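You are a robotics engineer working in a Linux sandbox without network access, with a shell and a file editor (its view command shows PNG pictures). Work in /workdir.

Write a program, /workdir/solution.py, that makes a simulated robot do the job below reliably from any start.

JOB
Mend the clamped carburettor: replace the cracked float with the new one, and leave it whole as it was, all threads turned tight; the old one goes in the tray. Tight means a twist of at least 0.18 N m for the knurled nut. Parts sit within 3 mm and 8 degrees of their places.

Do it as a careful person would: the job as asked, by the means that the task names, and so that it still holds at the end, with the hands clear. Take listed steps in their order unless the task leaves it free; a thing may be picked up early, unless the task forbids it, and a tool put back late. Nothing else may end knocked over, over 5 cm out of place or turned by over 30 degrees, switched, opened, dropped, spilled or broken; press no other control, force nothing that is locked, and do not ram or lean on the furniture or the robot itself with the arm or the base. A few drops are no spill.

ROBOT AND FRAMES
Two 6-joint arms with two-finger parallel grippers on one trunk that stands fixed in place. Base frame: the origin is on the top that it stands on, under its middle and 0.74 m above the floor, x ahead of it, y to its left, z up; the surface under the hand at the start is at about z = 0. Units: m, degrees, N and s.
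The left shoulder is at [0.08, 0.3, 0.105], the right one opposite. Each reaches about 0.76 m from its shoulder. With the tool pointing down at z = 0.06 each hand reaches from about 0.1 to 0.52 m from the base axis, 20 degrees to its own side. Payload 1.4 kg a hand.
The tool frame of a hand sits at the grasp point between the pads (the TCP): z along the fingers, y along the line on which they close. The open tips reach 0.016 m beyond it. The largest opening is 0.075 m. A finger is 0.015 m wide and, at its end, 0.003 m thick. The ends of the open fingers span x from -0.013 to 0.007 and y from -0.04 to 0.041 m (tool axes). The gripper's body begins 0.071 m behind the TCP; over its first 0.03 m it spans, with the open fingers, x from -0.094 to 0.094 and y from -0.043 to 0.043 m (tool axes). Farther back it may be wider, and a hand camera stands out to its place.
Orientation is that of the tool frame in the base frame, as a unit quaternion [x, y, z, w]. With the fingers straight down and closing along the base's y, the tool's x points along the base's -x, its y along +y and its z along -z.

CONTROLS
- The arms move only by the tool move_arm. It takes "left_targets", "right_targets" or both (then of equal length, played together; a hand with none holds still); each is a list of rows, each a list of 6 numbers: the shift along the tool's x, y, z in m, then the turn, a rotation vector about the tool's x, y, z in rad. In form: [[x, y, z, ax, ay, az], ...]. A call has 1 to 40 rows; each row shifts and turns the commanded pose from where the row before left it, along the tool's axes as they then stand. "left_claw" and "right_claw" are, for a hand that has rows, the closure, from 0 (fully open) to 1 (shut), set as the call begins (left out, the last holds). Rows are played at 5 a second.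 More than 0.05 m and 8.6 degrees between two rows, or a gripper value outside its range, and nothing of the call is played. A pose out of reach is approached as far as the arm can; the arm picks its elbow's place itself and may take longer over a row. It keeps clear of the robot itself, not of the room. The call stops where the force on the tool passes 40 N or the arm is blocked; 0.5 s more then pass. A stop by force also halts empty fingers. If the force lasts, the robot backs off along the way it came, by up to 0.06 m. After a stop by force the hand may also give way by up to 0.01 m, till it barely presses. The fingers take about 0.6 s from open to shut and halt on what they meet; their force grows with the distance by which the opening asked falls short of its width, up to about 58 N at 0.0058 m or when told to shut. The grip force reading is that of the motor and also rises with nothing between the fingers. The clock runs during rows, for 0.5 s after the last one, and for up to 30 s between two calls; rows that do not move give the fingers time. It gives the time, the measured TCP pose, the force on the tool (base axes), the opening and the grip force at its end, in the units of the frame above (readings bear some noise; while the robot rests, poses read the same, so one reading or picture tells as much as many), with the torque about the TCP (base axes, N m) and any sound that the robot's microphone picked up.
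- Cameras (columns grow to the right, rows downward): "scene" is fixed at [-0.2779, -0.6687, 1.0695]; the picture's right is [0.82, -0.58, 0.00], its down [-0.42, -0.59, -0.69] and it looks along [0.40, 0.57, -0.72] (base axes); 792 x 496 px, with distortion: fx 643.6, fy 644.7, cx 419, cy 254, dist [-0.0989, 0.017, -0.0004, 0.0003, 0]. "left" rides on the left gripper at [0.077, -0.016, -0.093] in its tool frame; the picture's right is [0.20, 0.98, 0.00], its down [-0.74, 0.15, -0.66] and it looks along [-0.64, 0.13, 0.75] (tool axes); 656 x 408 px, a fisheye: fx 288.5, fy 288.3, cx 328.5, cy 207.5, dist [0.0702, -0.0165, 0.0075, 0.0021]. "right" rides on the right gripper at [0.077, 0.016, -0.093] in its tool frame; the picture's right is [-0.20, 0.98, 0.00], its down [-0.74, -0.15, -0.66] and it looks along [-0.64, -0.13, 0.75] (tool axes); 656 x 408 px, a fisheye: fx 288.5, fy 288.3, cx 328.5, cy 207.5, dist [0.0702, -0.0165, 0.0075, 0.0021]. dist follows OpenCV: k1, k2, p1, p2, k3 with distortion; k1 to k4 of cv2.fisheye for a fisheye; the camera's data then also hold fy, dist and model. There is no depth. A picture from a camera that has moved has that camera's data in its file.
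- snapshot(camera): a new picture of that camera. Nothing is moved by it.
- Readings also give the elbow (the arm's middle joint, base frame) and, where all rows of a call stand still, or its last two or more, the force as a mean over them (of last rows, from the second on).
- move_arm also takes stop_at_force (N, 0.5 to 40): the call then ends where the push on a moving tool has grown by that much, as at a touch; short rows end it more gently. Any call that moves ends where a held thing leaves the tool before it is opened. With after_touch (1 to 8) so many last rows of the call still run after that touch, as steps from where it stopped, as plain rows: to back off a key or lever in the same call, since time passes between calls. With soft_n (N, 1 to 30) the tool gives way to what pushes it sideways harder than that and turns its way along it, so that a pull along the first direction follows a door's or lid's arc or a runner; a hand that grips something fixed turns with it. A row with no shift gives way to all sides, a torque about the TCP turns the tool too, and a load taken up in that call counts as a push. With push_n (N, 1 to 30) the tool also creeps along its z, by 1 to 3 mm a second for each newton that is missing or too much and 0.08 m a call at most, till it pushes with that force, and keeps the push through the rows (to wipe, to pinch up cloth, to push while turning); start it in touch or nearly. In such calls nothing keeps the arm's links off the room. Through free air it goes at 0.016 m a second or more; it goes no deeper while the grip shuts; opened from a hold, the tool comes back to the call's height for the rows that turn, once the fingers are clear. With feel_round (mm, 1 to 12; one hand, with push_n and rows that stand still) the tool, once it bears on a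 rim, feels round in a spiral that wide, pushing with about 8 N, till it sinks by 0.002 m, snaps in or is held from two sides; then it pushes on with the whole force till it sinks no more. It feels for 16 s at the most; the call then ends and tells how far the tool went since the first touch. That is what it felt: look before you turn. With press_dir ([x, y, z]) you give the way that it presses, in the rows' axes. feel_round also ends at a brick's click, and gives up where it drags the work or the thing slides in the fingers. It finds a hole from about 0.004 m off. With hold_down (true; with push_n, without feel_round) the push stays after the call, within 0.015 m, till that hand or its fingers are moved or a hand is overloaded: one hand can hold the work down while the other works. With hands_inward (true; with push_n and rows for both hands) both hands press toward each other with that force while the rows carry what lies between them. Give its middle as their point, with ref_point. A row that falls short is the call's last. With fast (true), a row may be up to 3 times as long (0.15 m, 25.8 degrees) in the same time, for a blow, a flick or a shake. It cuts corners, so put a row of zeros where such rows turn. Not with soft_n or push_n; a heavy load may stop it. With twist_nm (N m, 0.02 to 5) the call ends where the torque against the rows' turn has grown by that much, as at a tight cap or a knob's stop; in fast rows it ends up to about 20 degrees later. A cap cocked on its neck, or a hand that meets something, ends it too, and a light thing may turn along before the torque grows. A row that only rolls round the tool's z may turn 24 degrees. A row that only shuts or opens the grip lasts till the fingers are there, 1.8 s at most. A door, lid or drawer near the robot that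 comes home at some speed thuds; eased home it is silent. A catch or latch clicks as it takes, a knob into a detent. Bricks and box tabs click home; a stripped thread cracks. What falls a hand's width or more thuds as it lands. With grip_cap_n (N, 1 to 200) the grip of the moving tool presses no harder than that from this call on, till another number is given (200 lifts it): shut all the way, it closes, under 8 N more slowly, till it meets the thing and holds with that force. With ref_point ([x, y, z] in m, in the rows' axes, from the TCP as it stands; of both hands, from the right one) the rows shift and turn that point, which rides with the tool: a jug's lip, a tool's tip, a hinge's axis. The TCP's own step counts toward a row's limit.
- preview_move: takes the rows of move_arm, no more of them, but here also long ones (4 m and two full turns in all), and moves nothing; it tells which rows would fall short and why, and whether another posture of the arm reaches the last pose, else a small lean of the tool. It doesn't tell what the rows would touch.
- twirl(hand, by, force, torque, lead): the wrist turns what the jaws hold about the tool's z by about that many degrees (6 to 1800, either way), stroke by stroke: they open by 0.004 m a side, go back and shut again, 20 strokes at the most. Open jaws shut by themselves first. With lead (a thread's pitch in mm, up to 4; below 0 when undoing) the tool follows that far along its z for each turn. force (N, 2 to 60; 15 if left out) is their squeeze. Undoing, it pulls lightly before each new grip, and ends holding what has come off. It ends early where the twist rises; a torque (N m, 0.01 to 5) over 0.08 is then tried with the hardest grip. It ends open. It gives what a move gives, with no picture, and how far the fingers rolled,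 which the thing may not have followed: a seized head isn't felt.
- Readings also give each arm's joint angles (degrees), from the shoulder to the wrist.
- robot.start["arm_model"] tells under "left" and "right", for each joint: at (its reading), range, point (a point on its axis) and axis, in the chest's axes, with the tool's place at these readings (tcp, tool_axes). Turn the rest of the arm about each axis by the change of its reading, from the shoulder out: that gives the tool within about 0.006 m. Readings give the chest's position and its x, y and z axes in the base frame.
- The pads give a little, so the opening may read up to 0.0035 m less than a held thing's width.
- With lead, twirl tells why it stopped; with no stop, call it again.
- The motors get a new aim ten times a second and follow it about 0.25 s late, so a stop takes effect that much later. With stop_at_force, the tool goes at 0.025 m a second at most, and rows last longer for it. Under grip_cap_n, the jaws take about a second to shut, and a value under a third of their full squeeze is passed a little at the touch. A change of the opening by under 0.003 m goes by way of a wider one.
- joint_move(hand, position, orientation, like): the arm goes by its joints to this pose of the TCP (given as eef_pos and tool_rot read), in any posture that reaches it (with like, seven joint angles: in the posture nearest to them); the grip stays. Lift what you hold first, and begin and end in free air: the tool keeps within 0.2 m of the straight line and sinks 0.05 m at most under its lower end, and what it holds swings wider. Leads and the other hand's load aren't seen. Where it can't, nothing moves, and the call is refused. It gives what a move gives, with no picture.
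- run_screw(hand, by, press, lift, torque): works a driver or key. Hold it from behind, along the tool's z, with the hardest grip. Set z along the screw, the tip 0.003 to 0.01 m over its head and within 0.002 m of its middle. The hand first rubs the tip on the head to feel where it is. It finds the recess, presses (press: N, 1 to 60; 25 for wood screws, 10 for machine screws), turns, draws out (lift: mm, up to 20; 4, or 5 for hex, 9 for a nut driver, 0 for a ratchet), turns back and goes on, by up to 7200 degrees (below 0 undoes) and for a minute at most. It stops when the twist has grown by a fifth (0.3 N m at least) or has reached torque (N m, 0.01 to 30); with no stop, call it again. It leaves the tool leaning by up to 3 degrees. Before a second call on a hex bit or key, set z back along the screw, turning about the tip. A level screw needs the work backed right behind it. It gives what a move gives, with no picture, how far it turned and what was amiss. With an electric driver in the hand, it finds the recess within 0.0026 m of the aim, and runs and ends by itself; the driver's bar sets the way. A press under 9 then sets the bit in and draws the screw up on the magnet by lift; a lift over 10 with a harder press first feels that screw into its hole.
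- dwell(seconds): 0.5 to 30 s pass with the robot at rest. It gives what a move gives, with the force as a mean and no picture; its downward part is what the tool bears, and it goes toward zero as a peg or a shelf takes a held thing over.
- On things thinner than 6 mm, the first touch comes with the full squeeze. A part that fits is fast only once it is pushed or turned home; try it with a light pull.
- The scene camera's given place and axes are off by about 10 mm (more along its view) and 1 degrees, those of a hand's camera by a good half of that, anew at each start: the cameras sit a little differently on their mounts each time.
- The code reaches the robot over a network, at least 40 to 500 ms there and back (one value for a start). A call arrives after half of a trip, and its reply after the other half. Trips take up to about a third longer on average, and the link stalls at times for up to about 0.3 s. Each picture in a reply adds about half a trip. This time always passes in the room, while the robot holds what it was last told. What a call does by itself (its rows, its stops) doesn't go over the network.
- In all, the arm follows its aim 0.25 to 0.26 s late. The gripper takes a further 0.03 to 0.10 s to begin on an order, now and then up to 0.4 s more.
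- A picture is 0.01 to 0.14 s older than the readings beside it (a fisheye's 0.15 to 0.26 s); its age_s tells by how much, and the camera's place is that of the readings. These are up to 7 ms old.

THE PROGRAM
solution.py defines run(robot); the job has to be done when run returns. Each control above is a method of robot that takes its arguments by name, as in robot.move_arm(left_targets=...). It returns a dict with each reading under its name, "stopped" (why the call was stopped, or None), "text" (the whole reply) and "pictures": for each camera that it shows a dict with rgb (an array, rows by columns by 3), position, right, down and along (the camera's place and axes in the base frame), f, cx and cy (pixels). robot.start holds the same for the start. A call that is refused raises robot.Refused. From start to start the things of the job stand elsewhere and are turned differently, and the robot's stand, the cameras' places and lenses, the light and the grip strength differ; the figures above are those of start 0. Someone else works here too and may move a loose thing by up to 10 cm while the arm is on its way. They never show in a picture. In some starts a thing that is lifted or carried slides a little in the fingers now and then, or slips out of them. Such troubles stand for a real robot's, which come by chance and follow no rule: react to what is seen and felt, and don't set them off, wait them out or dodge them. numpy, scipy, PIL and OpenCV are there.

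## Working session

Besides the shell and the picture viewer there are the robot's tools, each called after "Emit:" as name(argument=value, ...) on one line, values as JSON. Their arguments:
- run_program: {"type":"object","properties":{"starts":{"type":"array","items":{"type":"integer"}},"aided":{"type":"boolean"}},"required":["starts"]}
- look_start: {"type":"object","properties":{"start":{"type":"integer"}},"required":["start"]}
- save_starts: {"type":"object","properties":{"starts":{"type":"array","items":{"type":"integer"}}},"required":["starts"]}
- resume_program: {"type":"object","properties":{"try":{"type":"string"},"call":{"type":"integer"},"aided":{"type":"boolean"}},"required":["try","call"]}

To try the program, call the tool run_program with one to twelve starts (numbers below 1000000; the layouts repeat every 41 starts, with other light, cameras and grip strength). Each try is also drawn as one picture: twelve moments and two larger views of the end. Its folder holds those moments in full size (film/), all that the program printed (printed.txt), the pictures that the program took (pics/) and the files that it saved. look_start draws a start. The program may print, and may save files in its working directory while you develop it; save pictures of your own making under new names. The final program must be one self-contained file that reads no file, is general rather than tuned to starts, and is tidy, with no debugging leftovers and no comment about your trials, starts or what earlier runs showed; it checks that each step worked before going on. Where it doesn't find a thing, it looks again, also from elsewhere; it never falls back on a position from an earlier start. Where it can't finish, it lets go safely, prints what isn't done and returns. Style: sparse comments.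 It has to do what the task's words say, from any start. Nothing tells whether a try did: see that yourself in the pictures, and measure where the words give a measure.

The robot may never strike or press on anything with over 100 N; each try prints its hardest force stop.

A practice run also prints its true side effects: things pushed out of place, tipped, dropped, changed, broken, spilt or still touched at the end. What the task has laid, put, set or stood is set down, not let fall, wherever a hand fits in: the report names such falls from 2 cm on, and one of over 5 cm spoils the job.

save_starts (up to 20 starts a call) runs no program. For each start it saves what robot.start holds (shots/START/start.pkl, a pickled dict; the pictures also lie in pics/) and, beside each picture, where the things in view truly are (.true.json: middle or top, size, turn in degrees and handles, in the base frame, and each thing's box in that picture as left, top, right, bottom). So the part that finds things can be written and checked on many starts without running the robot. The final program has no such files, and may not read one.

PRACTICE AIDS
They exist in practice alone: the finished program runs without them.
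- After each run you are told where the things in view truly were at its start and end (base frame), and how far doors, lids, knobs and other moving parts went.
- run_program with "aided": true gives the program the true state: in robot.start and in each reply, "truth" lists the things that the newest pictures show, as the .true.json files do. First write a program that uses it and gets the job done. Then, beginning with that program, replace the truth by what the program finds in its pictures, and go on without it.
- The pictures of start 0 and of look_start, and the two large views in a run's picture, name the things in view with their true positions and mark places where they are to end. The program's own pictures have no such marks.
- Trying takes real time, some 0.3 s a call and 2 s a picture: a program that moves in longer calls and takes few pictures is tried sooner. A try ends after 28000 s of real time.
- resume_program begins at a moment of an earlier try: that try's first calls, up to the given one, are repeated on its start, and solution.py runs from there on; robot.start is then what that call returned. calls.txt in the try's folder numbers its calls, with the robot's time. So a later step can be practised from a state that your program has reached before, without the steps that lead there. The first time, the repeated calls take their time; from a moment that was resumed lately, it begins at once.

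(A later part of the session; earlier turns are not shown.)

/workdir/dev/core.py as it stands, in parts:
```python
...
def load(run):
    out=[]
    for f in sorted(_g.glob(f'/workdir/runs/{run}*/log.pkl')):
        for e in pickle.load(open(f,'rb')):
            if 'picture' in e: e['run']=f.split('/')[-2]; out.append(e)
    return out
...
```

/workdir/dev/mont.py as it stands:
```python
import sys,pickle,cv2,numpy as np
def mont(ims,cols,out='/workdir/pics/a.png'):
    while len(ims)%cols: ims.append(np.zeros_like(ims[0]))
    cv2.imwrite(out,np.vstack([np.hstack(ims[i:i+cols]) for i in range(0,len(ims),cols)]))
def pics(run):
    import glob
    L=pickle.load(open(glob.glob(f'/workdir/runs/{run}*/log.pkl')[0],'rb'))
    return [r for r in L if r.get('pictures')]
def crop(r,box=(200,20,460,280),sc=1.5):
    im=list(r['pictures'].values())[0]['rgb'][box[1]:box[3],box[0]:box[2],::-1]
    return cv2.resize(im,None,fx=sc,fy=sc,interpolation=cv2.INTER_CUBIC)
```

```bash
cd /workdir; cat src/h_job.py; cat dev/harness.py
```

```text
# ---------------------------------------------------------------- the job

LIGHT, HARD = 20, 45
STROKE = 200 * DEG
ADVANCE = 1 * MM * STROKE / (2 * np.pi)
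THREAD = 6 * MM
NUT_GAP = 0.043
NUT_GRIP = 0.121
TWIST = 0.34


class Job(Handler):

    def __init__(self, robot):
        super().__init__(robot)
        self.idle_twists, self.false_starts = [0.06], 0

    def reach_nut(self, arm, turn):
        """Measure the nut's height, and bring the open fingers round it."""
        yaw = arm.chain.bearing(self.carb[:2, 3]) + turn
        self.inspect(arm, self.nut, yaw)
        arm.glide(down(self.carb[:2, 3], NUT_GRIP + MM, yaw), 4 * MM, opening=NUT_GAP)

    def pinch_nut(self, arm, squeeze):
        if not arm.shut(self.nut, squeeze):
            raise Setback('the fingers missed the nut')

    def strokes(self, arm, way, squeezes, **options):
        """Turn the nut (way +1 screws it on); after each stroke, yields whether it went all the way."""
        nut = self.nut
        for squeeze in squeezes:
            self.pinch_nut(arm, squeeze)
            sag = np.clip(NUT_GRIP - arm.tool[2, 3], -3 * MM, 3 * MM)
            start = shifted(arm.command, UP * 0.6 * sag)
            whole = arm.roll(way * STROKE, **options)
            dbg('stroke', way, 'lift', nut.lift * 1000, 'sag', sag * 1000, arm.force, arm.torque, (arm.tool - self.carb)[:2, 3] * 1000)
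            if arm.width < 2 * nut.radius - 6 * MM:
                raise Setback('the nut has left the fingers')
            nut.lift = np.clip(nut.lift - way * ADVANCE, 0, THREAD)
            yield whole
            back = [rolled(start, way * STROKE * share) for share in (1, 1, 1, 0.5, 0, 0)]
            if arm.astray or not arm.play(back, opening=NUT_GAP):
                raise Setback('the hand was held up at the nut')

    def comes_up(self, arm):
        """Pull lightly on the nut, and tell whether it follows."""
        z = arm.tool[2, 3]
        arm.glide(shifted(arm.tool, UP * 0.011), 3 * MM, free=False)
        dbg('pull', (arm.tool[2, 3] - z) * 1000, arm.force)
        return arm.tool[2, 3] - z > 3 * MM and arm.force[2] > -5

    def free_nut(self, arm):
        nut = self.nut
        self.reach_nut(arm, -STROKE / 2)
        for whole in self.strokes(arm, -1, [HARD] + [30] * 14):
            depth = arm.tool[2, 3] - nut.seat - nut.lift
            if whole and nut.lift > THREAD - 1.3 * ADVANCE and self.comes_up(arm):
                break
        else:
            raise Setback('the nut has not come off')
        arm.hold(self.mounted.pop(), arm.tool @ down((0, 0), depth, 0))
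        arm.glide(shifted(arm.tool, UP * 0.012), 4 * MM, opening=0, grip_cap_n=SQUEEZE)
        self.sight(arm)

    def start_nut(self, arm):
        """Set the nut on the stud and give it its first turn."""
        xy, nut = self.carb[:2, 3], self.nut
        yaw = arm.chain.bearing(xy) + STROKE / 2
        self.travel(arm, self.holding(arm, xy, STUD_TOP + 0.02, yaw))
        self.sight(arm)
        aim = self.align(arm, STUD_TOP + 5 * MM, yaw)
        arm.glide(self.holding(arm, aim, STUD_TOP - 6 * MM, yaw), 2.5 * MM, free=False)
        dbg('nut down', (arm.carried[:3, 3] - [*xy, 0]) * 1000, arm.force)
        arm.play([rolled(arm.command, STROKE * k / 20) for k in range(1, 21)], twist_nm=0.2)
        if self.comes_up(arm):
            self.false_starts += 1
            if self.false_starts % 2 == 0:
                nut.fallen = True
            raise Setback('the thread did not catch')
        arm.relax()
        arm.release()
        nut.lift = THREAD - ADVANCE
        self.mounted.append(nut)

    def run_down(self, arm):
        """Screw the nut on with a light grip, which slips before the thread can come to harm."""
        count = int(np.ceil(self.nut.lift / ADVANCE)) + 1
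        for done, whole in enumerate(self.strokes(arm, 1, [LIGHT] * count, twist_nm=0.16), 1):
            if not whole or done == count:
                return arm.release()
            if self.nut.lift > MM:
                self.idle_twists.append(arm.torque[2])

    def tighten(self, arm):
        """Turn on in small steps till three readings running show the twist, over what a free nut takes."""
        self.pinch_nut(arm, HARD)
        idle, turned, readings = max(np.median(self.idle_twists), 0.04), 0, []
        while len(readings) < 3:
            twist = arm.torque[2] - idle
            dbg('tighten', turned / DEG, twist, idle, (arm.chain.solve(arm.command, arm.q, limited=False) - arm.q)[5] / DEG)
            readings = readings + [twist] if np.mean(readings + [twist]) > TWIST else []
            step = 0 if readings else np.clip((TWIST - twist) / 0.03, 2, 6) * DEG
            turned += step
            if turned > 100 * DEG or not arm.roll(step):
                raise Setback('the nut has not come tight')
        arm.release()
        print(f'The nut took a twist of {np.mean(readings):.2f} N m.')

    def unscrew(self):
        arm = self.carb_arms()[0]
        if self.nut in self.mounted:
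            self.free_nut(arm)
        self.park(self.obtain(self.nut, [arm]), [arm])

    def lift_cup(self):
        arms = self.carb_arms()[:1]
        self.park(self.obtain(self.cup, arms), arms)

    def scrapped(self, arm):
        """Look whether the cracked float lies in the tray."""
        view = self.find_tray(arm)
        found = view and self.spot(view, self.old, self.tray[:2, 3], 0.045)
        return found is not None and self.in_tray(self.old.centre(found)[:2])

    def scrap(self):
        if self.tray is None:
            self.seek_tray()
        if self.old.place is not None and self.in_tray(self.old.place):
            arm = self.table_arms(self.tray[:2, 3], self.old)[0]
            self.travel(arm, self.vantage(arm, self.tray[:2, 3]))
            if self.scrapped(arm):
                return
        arm = self.obtain(self.old, self.table_arms(self.tray[:2, 3], self.old))
        for z in (0.13, 0.085, 0.085):
            xy = self.tray[:2, 3]
            if arm not in self.table_arms(xy, self.old, 3):
                raise Setback(f'the tray is out of the {arm.side} hand\'s reach')
            yaw = self.stance(arm, xy, self.old)[1]
            self.travel(arm, down(xy, z, yaw))
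            if not self.find_tray(arm):
                self.seek_tray()
                raise Setback('the tray was not where it had been')
            if z < 0.1 and dist(xy, self.tray[:3, 3]) < 0.02:
                break
        if not self.lower(arm, self.resting(arm, self.tray[:2, 3], self.tray[2, 3] + TRAY_FLOOR, yaw)):
            raise Setback('the float does not go into the tray')
        arm.release()
        self.old.place = arm.tool[:2, 3]
        arm.glide(down(xy, 0.11, yaw), 0.015)
        if not self.scrapped(arm):
            raise Setback('the cracked float is not seen in the tray')

    def fit(self, part, entry):
        if part not in self.mounted or part.lift > 3 * MM:
            self.put_on(part, entry)
        arm = self.nearest_hand()
        self.inspect(arm, part, self.carb_stance(arm)[1])
        if part.lift > 3 * MM:
            raise Setback(f'the {part.name} does not sit on its seat')

    def nearest_hand(self):
        return min(self.carb_arms(), key=lambda arm: dist(self.carb[:3, 3], arm.tool[:3, 3]))

    def fit_float(self):
        self.fit(self.new, STUD_TOP)

    def fit_cup(self):
        self.fit(self.cup, STUD_TOP - 0.0325)

    def screw_on(self):
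        nut, arm = self.nut, self.carb_arms()[0]
        if nut not in self.mounted:
            self.start_nut(self.obtain(nut, [arm]))
        self.reach_nut(arm, STROKE / 2)
        before = nut.lift
        self.run_down(arm)
        self.reach_nut(arm, 40 * DEG)
        if nut.lift > 1.5 * MM:
            if nut.lift > before - ADVANCE:
                self.free_nut(arm)
            raise Setback('the nut has not run down')
        self.tighten(arm)

    def check(self):
        """Look once more at the nut, and take the hands away."""
        arm = self.nearest_hand()
        for turn in TURNS[:3]:
            self.travel(arm, down(self.carb[:2, 3], HIGH, self.carb_stance(arm)[1] + turn))
            if self.gauge(self.sight(arm), self.nut) and self.nut.lift < 2.5 * MM:
                return self.withdraw(self.arms)
        raise GiveUp('the nut does not look seated')

    def take_stock(self):
        """Open the fingers where they are shut on no load. What slipped out near the carburettor may lie on it."""
        for arm in self.arms:
            part, arm.dropped = arm.dropped, None
            if part and dist(part.place, self.carb[:3, 3]) < 0.1:
                part.lose(self.carb[:3, 3])
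            if arm.closed and not arm.load:
                arm.release()

    def abandon(self):
        """Set down what is held, and take the hands away."""
        for arm in self.arms:
            if arm.load:
                self.park(arm, [arm])
        self.withdraw(self.arms)


STEPS = [('find the carburettor', Job.survey), ('unscrew the nut', Job.unscrew), ('lift off the cup', Job.lift_cup),
         ('put the cracked float in the tray', Job.scrap), ('fit the new float', Job.fit_float),
         ('fit the cup', Job.fit_cup), ('screw the nut tight', Job.screw_on), ('check the work', Job.check)]


def attempt(job, step):
    for _ in range(14):
        try:
            job.take_stock()
            return step(job)
        except (Setback, job.robot.Refused, ValueError, cv2.error) as setback:
            print(f'Trying again: {setback}.')
    raise GiveUp('too many tries went wrong')


def run(robot):
    job = Job(robot)
    for done, (_, step) in enumerate(STEPS):
        try:
            attempt(job, step)
        except GiveUp as reason:
            print(f'Stopped: {reason}. Not done: ' + '; '.join(name for name, _ in STEPS[done:]) + '.')
            with suppress(GiveUp):
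                attempt(job, Job.abandon)
            return
    print('Done.')
"""Development wrapper: logging, checkpoints."""
import sys, pickle, glob, os, time, traceback
sys.path.insert(0,'/workdir/dev')
import numpy as np
np.set_printoptions(precision=2,suppress=True,linewidth=170)
import built as B
KNOWN=('every row','time_s','left_','right_','left joints','right joints','taken','stops so far','chest','stopped','text','pictures','truth')
QUIET=False
class Proxy:
    slips=[]; near=9
    def __init__(s,robot,n=0):
        s.robot,s.start,s.Refused,s.n,s.t,s.truth,s.log=robot,robot.start,robot.Refused,n,robot.start.get('time_s',0),robot.start.get('truth'),[]
    def __getattr__(s,name):
        f=getattr(s.robot,name)
        def call(**kw):
            arm=s.slips and name=='move_arm' and [a for a in s.job.arms if a.load and a.side+'_targets' in kw and B.dist(a.tool[:3,3],s.job.carb[:3,3])<s.near]
            if arm:
                arm=arm[0]; key=arm.side+'_targets'; rows=kw[key]; k=s.slips[0]; m=len(rows) if s.near>1 else min(len(rows),12); s.slips[0]-=m
                if k<m:
                    slips,s.slips=s.slips[1:],[]
                    if k: call(**{**kw,key:rows[:k]})
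                    call(**{key:rows[k:k+3],arm.side+'_claw':1-(arm.width+.012)/.075})
                    r=call(**{key:[[0]*6],arm.side+'_claw':1}); s.slips=slips
                    B.dbg('#### INJECT',arm.load.name,np.array(r[arm.side+'_eef_pos'])*1000,'carb',s.job.carb[:2,3]*1000,'width',r[arm.side+'_width'])
                    return dict(r,stopped='injected')
            r=f(**kw); s.n+=1; s.t=r.get('time_s',s.t)
            if r.get('pictures'):
                s.picture=list(r['pictures'].values())[0]; s.truth=r.get('truth')
                if kw.get('camera')=='scene': s.log.append(dict(kind='scene',n=s.n,picture=s.picture,truth=s.truth))
            s.reply=r
            odd={k:v for k,v in r.items() if not k.startswith(KNOWN)}
            if odd or r.get('stopped'): B.dbg('REPLY',name,r.get('stopped'),odd,'widths',r.get('left_width'),r.get('right_width'))
            return r
        return call
def setup(proxy,state):
    out=open('dbg.txt','w',buffering=1)
    def dbg(*a): print('[%d %.0f]'%(proxy.n,proxy.t),*[round(float(x),3) if isinstance(x,(float,np.floating)) else x for x in a],file=out)
    def say(*a):
        dbg('>>>',*a)
        if not QUIET or 'again' not in str(a[0]): print('[%d]'%proxy.n,*a)
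    B.print=say
    def dbg_view(arm,view):
        job=state['job']; fr=sys._getframe(2)
        proxy.log.append(dict(kind='hand',n=proxy.n,caller=fr.f_code.co_name,caller2=fr.f_back.f_code.co_name,picture=proxy.picture,truth=proxy.truth,side=arm.side,tool=arm.tool,camera=arm.camera,width=arm.width,q=arm.q,offsets=arm.offsets,
            load=arm.load and arm.load.name,grip=arm.grip,carb=job.carb,leaflet=job.leaflet,mounted=[p.name for p in job.mounted],part=getattr(fr.f_locals.get('part'),'name',None),duds={p.name:list(p.duds) for p in job.parts},around=fr.f_locals.get('around'),half=fr.f_locals.get('half'),fallen={p.name:(p.fallen,None) for p in job.parts},tray=job.tray,places={p.name:p.place for p in job.parts}))
        if proxy.truth: dbg('  truth',' '.join('%s%s%s'%(t['name'].split()[0][:5],np.round(np.array(t['centre'][:2]+t['foot_top_z'][:1])*1000).astype(int).tolist(),'T%d'%t['tilt'] if t['tilt']>1 else '') for t in proxy.truth if t['name'] in ('knurled nut','float cup','cracked float','new float','tray')))
    def dbg_follow(arm,Q,led,ok):
        state.setdefault('follows',[]).append(dict(n=proxy.n,side=arm.side,Q=np.array(Q),led=np.array(led),q=arm.q,ok=ok,force=arm.force,load=arm.load and arm.load.name))
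    def dbg_held(job,arm):
        tr={t['name']:t for t in proxy.truth or []}
        t=arm.load and tr.get({'nut':'knurled nut','cup':'float cup'}.get(arm.load.name,arm.load.name))
        if t and 'clamped carburettor' in tr:
            want=np.r_[np.array(t['centre'][:2])-tr['clamped carburettor']['centre'][:2],t['foot_top_z'][0]]
            err=B.apply(arm.carried,B.UP*arm.load.height/2)-B.UP*arm.load.height/2-job.carb[:3,3]-want
            dbg('  HELD ERR',arm.load.name,'tool axes',err@arm.tool[:3,:3]*1000)
    B.dbg,B.dbg_view,B.dbg_follow,B.dbg_held=dbg,dbg_view,dbg_follow,dbg_held
def save(job,proxy,k):
    job.robot=None
    for a in job.arms: a.robot=None
    pickle.dump((job,proxy.n,k),open(f'ck{k}.pkl','wb'))
    job.robot=proxy
    for a in job.arms: a.robot=proxy
    B.dbg('== checkpoint',k)
def run(robot,ck=None,extra=None,stop=99,inject=0,seed=0,gap=330,near=9,skip=()):
    state={}; proxy=Proxy(robot); setup(proxy,state); t0=time.time()
    try:
        if ck:
            job,proxy.n,first=pickle.load(open(glob.glob(f'/workdir/runs/{ck[0]}*/ck{ck[1]}.pkl')[0],'rb')); job.robot=proxy; job.__dict__.setdefault('leaflet_score',.6)
            for a in job.arms: a.robot=proxy; a.__dict__.setdefault('dropped',None)
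            for p,f in zip(job.parts,B.make_parts()): f.place=p.place; f.lift=getattr(p,'lift',0.); f.fallen=getattr(p,'fallen',False); f.axis=getattr(p,'axis',None); f.duds=getattr(p,'duds',[]); p.__dict__.update(f.__dict__)
        else: job,first=B.Job(proxy),0
        state['job']=proxy.job=job
        proxy.near=near
        if inject and not any(s in os.getcwd() for s in skip): proxy.slips=list(np.random.default_rng(seed+int(robot.start['pictures']['scene']['rgb'].sum())).integers(5,gap,inject))
        for k in range(first,min(stop,len(B.STEPS))):
            B.dbg('=====',B.STEPS[k][0],'real %.0f'%(time.time()-t0)); B.attempt(job,B.STEPS[k][1]); save(job,proxy,k+1)
        if extra: extra(job,proxy)
        B.print('FINISHED')
    except (B.GiveUp,B.Setback) as e: B.print('GAVE UP',e)
    except Exception: B.print(traceback.format_exc())
    finally:
        for e in proxy.log: e['picture']=dict(e['picture'],rgb=B.cv2.imencode('.png',np.ascontiguousarray(e['picture']['rgb']))[1])
        pickle.dump(proxy.log,open('log.pkl','wb')); pickle.dump(state.get('follows'),open('follows.pkl','wb')); print('real',time.time()-t0,'robot',proxy.t)
NAME={'nut':'knurled nut','cup':'float cup'}
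def drops(count,seed=0,names=('nut','cup','nut','cup','new float')):
    "drop parts from a tilted hand at random places, and get them back"
    def test(job,proxy):
        rng=np.random.default_rng(seed+int(proxy.start['pictures']['scene']['rgb'].sum())); P={p.name:p for p in job.parts}; left=list(names)
        def tr(part):
            t=[t for t in proxy.truth or [] if t['name']==NAME.get(part.name,part.name)]
            return t and (np.round(np.array(t[0]['centre'])*1000).astype(int).tolist(),t[0]['tilt'])
        for k in range(count):
            if not left: return
            part=P[left[rng.integers(len(left))]]; n0=t0=None
            try:
                arm=B.attempt(job,lambda job:job.obtain(part,job.arms))
                while True:
                    b=-np.sign(arm.chain.base[1])*rng.uniform(-55,80)*B.DEG; xy=arm.chain.base+rng.uniform(.16,.32)*B.pointing(b)[:2]
                    yaw=b+rng.uniform(-1.3,1.3); T=B.down(xy,.15,yaw,rng.choice([-1,1])*rng.uniform(20,50)*B.DEG)
                    if xy[0]<.27 and job.headroom(arm,T)>.03 and arm.lean(T)<.02 and job.gaps(np.array([[*xy,0.]]),[*job.arms,'carburettor']).min()>.03 and B.dist(xy,job.carb[:2,3])>.05: break
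                try:
                    job.travel(arm,T); arm.load=None; part.lose(xy)
                    arm.play([B.rolled(arm.command,.3)],opening=.075)
                except B.Setback as e: B.dbg('real trouble',e)
                n0,t0=proxy.n,proxy.t; B.dbg('#### DROP',part.name,xy*1000)
                i0=len(proxy.log)
                arm=B.attempt(job,lambda job:job.obtain(part,job.carb_arms()[:1]))
                job.travel(arm,B.shifted(arm.tool,B.UP*(.15-arm.tool[2,3]))); arm.look(); t=tr(part)
                res='OK' if t and (t[1]<15 or part.reversible and t[1]>165) else 'WRONG %s'%(t,)
                B.attempt(job,lambda job:job.park(job.obtain(part,job.arms),[arm]))
            except (B.GiveUp,B.Setback) as e:
                res='FAIL %s'%e; left=[n for n in left if n!=part.name]; part.place=None
                for a in job.arms:
                    if a.load: a.release()
            first=[t for e in proxy.log[i0:] for t in e['truth'] or [] if t['name']==NAME.get(part.name,part.name)] if n0 else []
            B.dbg('#### RESULT',part.name,first and (np.round(np.array(first[0]['centre'])*1000).astype(int).tolist(),first[0]['tilt']),'calls',n0,proxy.n,'secs',t0 and round(proxy.t-t0),res)
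    return test
def flips(names=('nut','cup')):
    "turn parts upside down by the program's own tipping, and let it right them again"
    def test(job,proxy):
        P={p.name:p for p in job.parts}
        for name in names:
            part=P[name]; n0,t0=proxy.n,proxy.t; B.dbg('#### FLIP',name)
            try:
                arm=B.attempt(job,lambda job:job.obtain(part,job.arms))
                arm.grip=arm.grip@B.pose(B.rot([0,np.pi,0]),B.UP*part.height); part.fallen=True
                arm=B.attempt(job,lambda job:job.obtain(part,job.carb_arms()[:1]))
                job.travel(arm,B.shifted(arm.tool,B.UP*(.15-arm.tool[2,3]))); arm.look()
                res=[t['tilt'] for t in proxy.truth or [] if t['name']==NAME.get(name,name)]
                B.attempt(job,lambda job:job.park(job.obtain(part,job.arms),[arm]))
            except (B.GiveUp,B.Setback) as e: res='FAIL %s'%e
            B.dbg('#### RESULT',name,'calls',n0,proxy.n,'secs',round(proxy.t-t0),res)
    return test
```

```bash
cd /workdir; cp -r src dev/src_v31; cat dev/t13.py; cd dev; python t13.py 033_start78:289 033_start78:330; grep -n -E '^\[(289|330) ' ../runs/033_start78/dbg.txt | cut -c1-200 | head -70
```

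```text
from core import *
import sys
# t13.py run:call ... -> montage of raw pictures
ims=[]
for a in sys.argv[1:]:
    run,n=a.split(':'); L=[e for e in load(run+'*' if False else run) if e['run'].endswith(run.split('_')[1]) and e['n']==int(n)]
    v=view_of(L[0]); im=draw(v,[],1); im=cv2.resize(im,(656,408)); cv2.putText(im,a,(5,20),0,.6,(0,0,255),2); ims.append(im)
while len(ims)%2: ims.append(ims[0]*0)
cv2.imwrite('/tmp/m.png',np.vstack([np.hstack(ims[i:i+2]) for i in range(0,len(ims),2)]))
1011:[289 614]   truth new[262, 6, 0] float[128, -18, 0] knurl[93, 167, -3]T90 crack[139, 114, 66] tray[180, -136, 0]
1012:[289 614] merit 0.398 [ 0.44  0.25 -1.17 -0.17 -0.1   0.  ]
1013:[289 614] perched nut [0.45 0.61] 133 [-14.02  22.45 102.67] [-0.66  0.74 -0.1 ] -0.296
1014:[289 614] merit 0.398 [ 0.44  0.25 -1.17 -0.17 -0.1   0.  ]
1015:[289 614] merit 0.468 [ 0.53  0.23 -1.07  0.01 -0.03  0.  ]
1016:[289 614] perched nut [0.62] 73 [-16.14  27.47 124.18] [ 0.33 -0.48  0.81] -0.296
1017:[289 614] merit 0.294 [ 0.28  0.1  -0.86 -0.11 -0.11  0.  ]
1018:[289 614] perched nut [0.41] 59 [  3.22   5.66 101.94] [-0.1   0.58 -0.8 ] -0.088
1019:[289 614] merit 0.294 [ 0.28  0.1  -0.86 -0.11 -0.11  0.  ]
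1020:[289 614] merit 0.369 [ 0.51  0.2  -0.98 -0.08 -0.08 -0.  ]
1021:[289 614] perched nut [0.49 0.51] 128 [ -4.54  15.92 106.7 ] [0.59 0.03 0.81] -0.339
1022:[289 614] merit 0.369 [ 0.51  0.2  -0.98 -0.08 -0.08 -0.  ]
1023:[289 614] merit 0.466 [ 0.52  0.22 -1.03 -0.02 -0.04  0.  ]
1024:[289 614] perched nut [0.59 0.55] 157 [-11.89  19.51 115.3 ] [-0.64  0.08  0.76] -0.27
1025:[289 614] merit 0.466 [ 0.52  0.22 -1.03 -0.02 -0.04  0.  ]
1026:[289 614] merit 0.386 [ 0.52  0.22 -1.04 -0.   -0.05  0.14]
1027:[289 614] perched nut [0.61] 74 [-15.24  25.78 124.84] [-0.29  0.37 -0.88] -0.502
1028:[289 614] merit 0.386 [ 0.52  0.22 -1.04 -0.   -0.05  0.14]
1029:[289 614] merit 0.426 [ 0.48  0.25 -1.11 -0.28 -0.13  0.  ]
1030:[289 614] perched nut [0.41 0.38 0.72] 220 [-21.52  38.7  134.57] [ 0.04  0.07 -1.  ] -0.307
1031:[289 614] merit 0.47 [ 0.5   0.22 -1.   -0.03 -0.08  0.  ]
1032:[289 614] perched nut [0.59] 66 [-14.14  15.68 112.97] [0.73 0.66 0.15] -0.247
1033:[289 614] merit 0.47 [ 0.5   0.22 -1.   -0.03 -0.08  0.  ]
1034:[289 614] merit 0.406 [-0.09 -0.21 -0.68 -0.22  0.24  0.  ]
1035:[289 614] spot nut 0.51 -0.018 [0.42 0.48] 109 [ 89.36 155.27  -3.62] [0. 0. 1.] 0.16
1036:[289 614] merit 0.406 [-0.09 -0.21 -0.68 -0.22  0.24  0.  ]
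1037:[289 614] merit 0.403 [-0.08 -0.22 -0.71 -0.13  0.24  0.  ]
1038:[289 614] spot nut 0.51 -0.018 [0.48 0.64 0.38] 126 [ 91.2  150.85 -15.57] [ 0. -0. -1.] 0.158
1039:[289 614] merit 0.403 [-0.08 -0.22 -0.71 -0.13  0.24  0.  ]
1040:[289 614] merit 0.623 [-0.09 -0.23 -0.77 -0.12  0.24  0.  ]
1041:[289 614] spot nut 0.51 -0.018 [0.71] 49 [ 87.12 157.55  15.97] [-1.    0.06 -0.01] 0.385
1042:[289 614] merit 0.623 [-0.09 -0.23 -0.77 -0.12  0.24  0.  ]
1043:[289 614] merit 0.665 [-0.09 -0.23 -0.77 -0.12  0.24  0.  ]
1044:[289 614] spot nut 0.51 -0.018 [0.76] 49 [ 86.71 157.75  16.72] [ 1.   -0.07  0.02] 0.422
1045:[289 614] merit 0.665 [-0.09 -0.23 -0.77 -0.12  0.24  0.  ]
1046:[289 614] merit 0.582 [-0.08 -0.24 -0.77 -0.09  0.24  0.  ]
1047:[289 614] spot nut 0.51 -0.018 [0.65] 46 [ 90.02 154.75  -0.37] [ 0.94 -0.33  0.01] 0.337
1048:[289 614] merit 0.582 [-0.08 -0.24 -0.77 -0.09  0.24  0.  ]
1049:[289 614] merit 0.591 [-0.09 -0.24 -0.77 -0.08  0.24  0.  ]
1050:[289 614] spot nut 0.51 -0.018 [0.65] 49 [ 88.43 157.66  16.98] [-0.97  0.23 -0.01] 0.347
1051:[289 614] merit 0.591 [-0.09 -0.24 -0.77 -0.08  0.24  0.  ]
1052:[289 614] merit 0.664 [-0.09 -0.23 -0.78 -0.12  0.24  0.  ]
1053:[289 614] spot nut 0.51 -0.118 [0.78] 50 [ 86.49 158.79  20.57] [ 0.99 -0.09  0.07] 0.424
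1054:[289 614] merit 0.664 [-0.09 -0.23 -0.78 -0.12  0.24  0.  ]
1055:[289 614] merit 0.638 [-0.09 -0.23 -0.79 -0.12  0.24  0.  ]
1056:[289 614] spot nut 0.51 -0.118 [0.76] 50 [ 86.71 158.64  20.16] [-0.99  0.1  -0.07] 0.4
1057:[289 614] merit 0.638 [-0.09 -0.23 -0.79 -0.12  0.24  0.  ]
1058:[289 614] merit 0.477 [-0.08 -0.24 -0.71 -0.12  0.25  0.  ]
1059:[289 614] spot nut 0.51 -0.118 [0.53 0.59] 109 [ 90.69 154.01   0.55] [-0.26 -0.29  0.92] 0.229
1060:[289 614] merit 0.477 [-0.08 -0.24 -0.71 -0.12  0.25  0.  ]
1061:[289 614] merit 0.486 [-0.09 -0.2  -0.7  -0.25  0.23  0.  ]
1062:[289 614] spot nut 0.51 -0.118 [0.65 0.64] 90 [ 89.66 152.67 -13.7 ] [0.04 0.97 0.23] 0.256
1063:[289 614] merit 0.486 [-0.09 -0.2  -0.7  -0.25  0.23  0.  ]
1064:[289 614] merit 0.469 [-0.05 -0.27 -0.82 -0.09  0.25  0.  ]
1065:[289 614] spot nut 0.51 -0.118 [0.45 0.68] 114 [ 91.69 158.76  22.05] [-0.79  0.21  0.58] 0.216
1066:[289 614] merit 0.469 [-0.05 -0.27 -0.82 -0.09  0.25  0.  ]
1067:[289 614] merit 0.437 [-0.07 -0.24 -0.71 -0.09  0.24  0.  ]
1068:[289 614] spot nut 0.51 -0.118 [0.41 0.64] 91 [ 93.1  147.68 -28.83] [-0.11 -0.55  0.83] 0.19
1069:[289 614] merit 0.426 [-0.05 -0.27 -0.8  -0.09  0.25  0.  ]
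1070:[289 614] spot nut 0.51 -0.118 [0.45 0.64 0.64] 133 [ 90.74 157.57  16.16] [ 0.78 -0.14 -0.61] 0.173
1071:[289 614] merit 0.426 [-0.05 -0.27 -0.8  -0.09  0.25  0.  ]
1072:[289 614] merit 0.381 [-0.06 -0.26 -0.77 -0.1   0.25  0.  ]
1073:[289 614] spot nut 0.51 -0.118 [0.42 0.67 0.53] 128 [ 91.38 155.65  13.07] [ 0.03  0.56 -0.83] 0.13
1074:[289 614] merit 0.381 [-0.06 -0.26 -0.77 -0.1   0.25  0.  ]
1075:[289 614] merit 0.313 [-0.1  -0.33 -1.2   0.29  0.16  0.07]
1076:[289 614] spot nut 0.41 -0.038 [0.26 0.37] 75 [84.74 81.53 20.7 ] [-0.  0.  1.] -0.199
1077:[289 614] merit 0.313 [-0.1  -0.33 -1.2   0.29  0.16  0.07]
1078:[289 614] merit 0.247 [-0.1  -0.33 -1.2   0.29  0.16  0.05]
1079:[289 614] spot nut 0.41 -0.038 [0.26 0.05 0.32] 96 [84.79 79.7  19.98] [ 0. -0. -1.] -0.25
1080:[289 614] merit 0.247 [-0.1  -0.33 -1.2   0.29  0.16  0.05]
```

View /tmp/m.png

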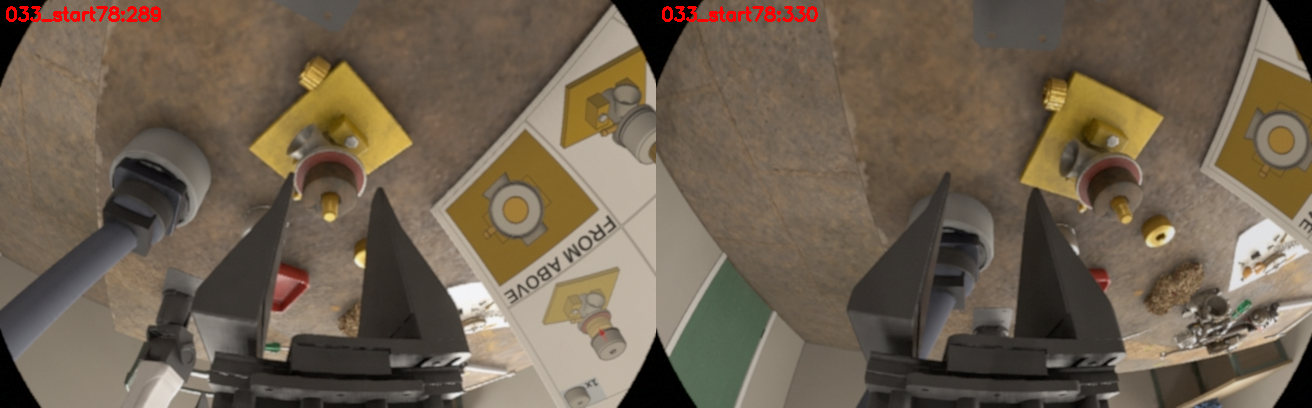

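```bash
cd /workdir/dev; cat t29.py; cat core.py; ls /tmp/*.pkl; cat ed.py
```

```text
from core import *
import core,sys,time,collections
from t24 import bench,NAME
from multiprocessing import Pool
# t29.py fallen|perched|plain [filters]: replay of scan on logged pictures
def job(e):
    t=e['t']; c=np.array(t['centre']); b,P=bench(e); b.arms=[]; part=P[e['target']]; part.fallen=e['mode']!='plain'; part.duds=[]; v=view_of(e)
    vis=v.shows(v.pixels(inv(v.T),c+lathe((part.radius*1000,0)))).mean()
    log=[]; core.dbg=lambda *a: log.append(a)
    class A: tool=e['tool']; look=lambda:v
    close=e['tool'][2,3]<.11 and dist(c,e['tool'][:3,3])<.06
    t0=time.time()
    if e['mode']=='plain': T=b.scan(A,part,e['around'],e['half']); close=e['half']<.05
    else: T=b.scan(A,part,c[:2]+[.004,-.003] if close else e['tool'][:2,3],.03 if close else .18)
    val=[a[2] for a in log if a[0]=='spotted'] or [max([a[-1] for a in log if a[0]=='perched'] or [0])]
    return dict(run=e['run'],n=e['n'],part=part.name,tilt=t['tilt'],vis=vis,close=close,inside=np.abs(c[:2]-e['tool'][:2,3]).max()<(.19 if c[2]<.05 else .05),T=T,err=T is not None and dist(part.centre(T),c),got=T is not None and angle(T[:3,2],UP)/DEG,
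        val=val[0],time=time.time()-t0,log=log,c=c,dz=T is not None and (part.centre(T)[2]-c[2])*1000)
def show(r):
    d=abs(r['got']-r['tilt']); d=min(d,abs(180-r['got']-r['tilt'])) if 'float' in r['part'] else d
    verdict=('miss' if r['inside'] and r['vis']>.6 else 'none') if r['T'] is None else 'FALSE' if r['err']>.035 else 'pose' if d>14 else 'ok'
    return verdict,'%s %s:%d %s T%d got %d vis %.2f %s val %.2f %.0fs'%(verdict,r['run'],r['n'],r['part'],r['tilt'],r['got'],r['vis'],'close' if r['close'] else '',r['val'],r['time'])
if __name__=='__main__':
    mode=sys.argv[1]; seen=set(); E=[]
    if mode=='plain':
        S=[]
        for e in sum([load(r) for r in sys.argv[2:]],[]):
            if e['kind']=='hand' and e['caller']=='scan' and e.get('half') and not e['fallen'][e['part']][0]:
                t=[t for t in e['truth'] if t['name']==NAME.get(e['part'],e['part'])]
                if t: S.append(dict(e,target=e['part'],t=t[0]))
    else: S=[e for e in pickle.load(open('/tmp/fallen.pkl','rb')) if len(sys.argv)<3 or any(a in '%s:%d:'%(e['run'],e['n']) for a in sys.argv[2:])]
    for e in S:
        c=np.array(e['t']['centre']); key=(e['run'],e['target'],tuple((c*200).round()),tuple((e['tool'][:3,3]*30).round()))
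        if key in seen or (c[2]>.05)!=(mode=='perched') or (mode=='perched' and dist(c,e['tool'][:3,3])>.06) or dist(c,e['tool'][:3,3])>.3 and len(E)%3: continue
        seen.add(key); E.append(dict(e,mode=mode))
    print(mode,len(E),flush=True)
    R=Pool(2).map(job,E,1); pickle.dump(R,open(f'/tmp/R_{mode}.pkl','wb'))
    print(collections.Counter(show(r)[0] for r in R),'ok values',np.percentile([r['val'] for r in R if show(r)[0]=='ok'],[0,5,25,50]),'time',np.percentile([r['time'] for r in R],[50,100]))
    for r in R:
        if show(r)[0] not in('ok','none'): print(show(r)[1])
import glob as _g
for _f in sorted(_g.glob('/workdir/src/[a-z]_*.py')): exec(compile(open(_f).read(),_f,'exec'))
import pickle, json
np.set_printoptions(precision=2,suppress=True,linewidth=170)
def dbg(*a): print(*a)
def read(r,h): return pose(Rotation.from_quat(r[h+'_tool_rot']).as_matrix(),r[h+'_eef_pos'])
def draw(v,items,sc=2,gamma=.8):
    im=cv2.resize((255*(v.rgb[:,:,::-1]/255.)**gamma).astype(np.uint8),None,fx=sc,fy=sc,interpolation=cv2.INTER_CUBIC)
    for uv,col in items:
        for u in uv: cv2.circle(im,tuple(np.round((u+.5)*sc-.5).astype(int)),1,col,-1)
    return im
def fitpts(f): return np.vstack([f.view.pixels(f.T,e[0]) for e in f.visible()])
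def around(im,uv,sc,half):
    c=((uv.min(0)+uv.max(0))/2*sc).astype(int); im=cv2.copyMakeBorder(im,half,half,half,half,0)
    c=np.clip(c,0,[im.shape[1]-2*half,im.shape[0]-2*half])
    return im[c[1]:c[1]+2*half,c[0]:c[0]+2*half].copy()
from mont import mont, pics, crop
def dbg_view(*a): pass
dbg_follow=dbg_held=dbg_view
def load(run):
    out=[]
    for f in sorted(_g.glob(f'/workdir/runs/{run}*/log.pkl')):
        for e in pickle.load(open(f,'rb')):
            if 'picture' in e: e['run']=f.split('/')[-2]; out.append(e)
    return out
def view_of(e):
    v=View(dict(e['picture'],rgb=cv2.imdecode(e['picture']['rgb'],1)))
    if e['kind']=='hand': v.T=e['tool']@e['camera']; cover_fingers(v,inv(e['camera']),e['width'])
    return v
/tmp/R.pkl
/tmp/R2.pkl
/tmp/R3.pkl
/tmp/R_fallen.pkl
/tmp/R_perched.pkl
/tmp/R_plain.pkl
/tmp/cands.pkl
/tmp/fallen.pkl
/tmp/feats.pkl
/tmp/rows.pkl
def sub(f,a,b):
    f='/workdir/src/'+f; s=open(f).read(); assert s.count(a)==1,(f,s.count(a),a); open(f,'w').write(s.replace(a,b))
def cut(f,a,b,new):
    "replace from marker a up to (not including) marker b"
    f='/workdir/src/'+f; s=open(f).read(); assert s.count(a)==1,(f,s.count(a),a); i=s.index(a); j=s.index(b,i+1) if b else len(s); open(f,'w').write(s[:i]+new+s[j:])
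```

```bash
cd /workdir/dev; cat mkset.py; ls -d ../runs/03*; export OMP_NUM_THREADS=1; python mkset.py 2>&1 | tail -3; time python t29.py fallen
```

```text
from core import *
import sys,collections
NAME={'nut':'knurled nut','cup':'float cup','cracked float':'cracked float','new float':'new float'}
out=[]
for r in sys.argv[1:]:
  for e in load(r):
    if e['kind']!='hand' or not e['truth'] or e['carb'] is None: continue
    tr={t['name']:t for t in e['truth']}
    for p,n in NAME.items():
        t=tr.get(n)
        if not t or e['load']==p or p in e['mounted']: continue
        if e.get('fallen',{}).get(p,(False,))[0] or t['tilt']>5:
            out.append(dict(e,target=p,t=t))
pickle.dump(out,open('/tmp/fallen.pkl','wb'))
c=collections.Counter((e['run'],e['target'],tuple(np.round(np.array(e['t']['centre'])*200).astype(int)*5),int(round(e['t']['tilt']/10)*10)) for e in out)
for k,v in c.items(): print(k[0],k[1],[int(x) for x in k[2]],k[3],v)
print(len(out))
../runs/030_start76
../runs/030_start77
../runs/030_start78
../runs/031_start65
../runs/031_start77
../runs/031_start78
../runs/032_start65
../runs/032_start77
../runs/033_start64
../runs/033_start69
../runs/033_start76
../runs/033_start78
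0
fallen 0Traceback (most recent call last):
  File "/workdir/dev/t29.py", line 37, in <module>
    print(collections.Counter(show(r)[0] for r in R),'ok values',np.percentile([r['val'] for r in R if show(r)[0]=='ok'],[0,5,25,50]),'time',np.percentile([r['time'] for r in R],[50,100]))
                                                                 ~~~~~~~~~~~~~^^^^^^^^^^^^^^^^^^^^^^^^^^^^^^^^^^^^^^^^^^^^^^^^^^^^^^^
    return _quantile_unchecked(
        a, q, axis, out, overwrite_input, method, keepdims, weights)
    return _ureduce(a,
                    func=_quantile_ureduce_func,
    ...<5 lines>...
                    overwrite_input=overwrite_input,
                    method=method)
    r = func(a, **kwargs)
    result = _quantile(arr,
                       quantiles=q,
    ...<2 lines>...
                       out=out,
                       weights=wgt)
    slices_having_nans = np.isnan(arr[-1, ...])
                                  ~~~^^^^^^^^^
IndexError: index -1 is out of bounds for axis 0 with size 0

real	0m0.515s
user	0m0.443s
sys	0m0.054s
```

```bash
cd /workdir/dev; export OMP_NUM_THREADS=1; ls ../runs | cut -c1-3 | uniq -c | tr '\n' ' '; python - <<'E'
import pickle,collections
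R=pickle.load(open('/tmp/R_perched.pkl','rb')); print(collections.Counter(r['run'][:3] for r in R))
R=pickle.load(open('/tmp/cands.pkl','rb')); 
try: print(collections.Counter(r['run'][:3] for r in R))
except Exception as e: print(e, type(R), R[0] if isinstance(R,list) else '')
E
```

```text
      1 002       1 005       1 006       1 007       1 008       1 009       1 010       1 011       1 012       1 013       1 014       2 015       1 016      12 017      12 018       2 019       1 020       2 021       1 022       6 023       6 024      12 025       9 026      11 027       1 028       1 029       3 030       3 031       2 032       4 033 Counter({'024': 13, '023': 7})
list indices must be integers or slices, not str <class 'tuple'> 
```

```bash
cd /workdir/dev; export OMP_NUM_THREADS=1; python mkset.py 023 024 025 026 027 028 029 030 031 032 033 2>&1 | tail -1; time python t29.py fallen > /tmp/f0.txt 2>&1; cat /tmp/f0.txt
```

```text
1660
Still running in the background as job /tmp/bash_jobs.1000/e64552b3304b (pid 9053).
```

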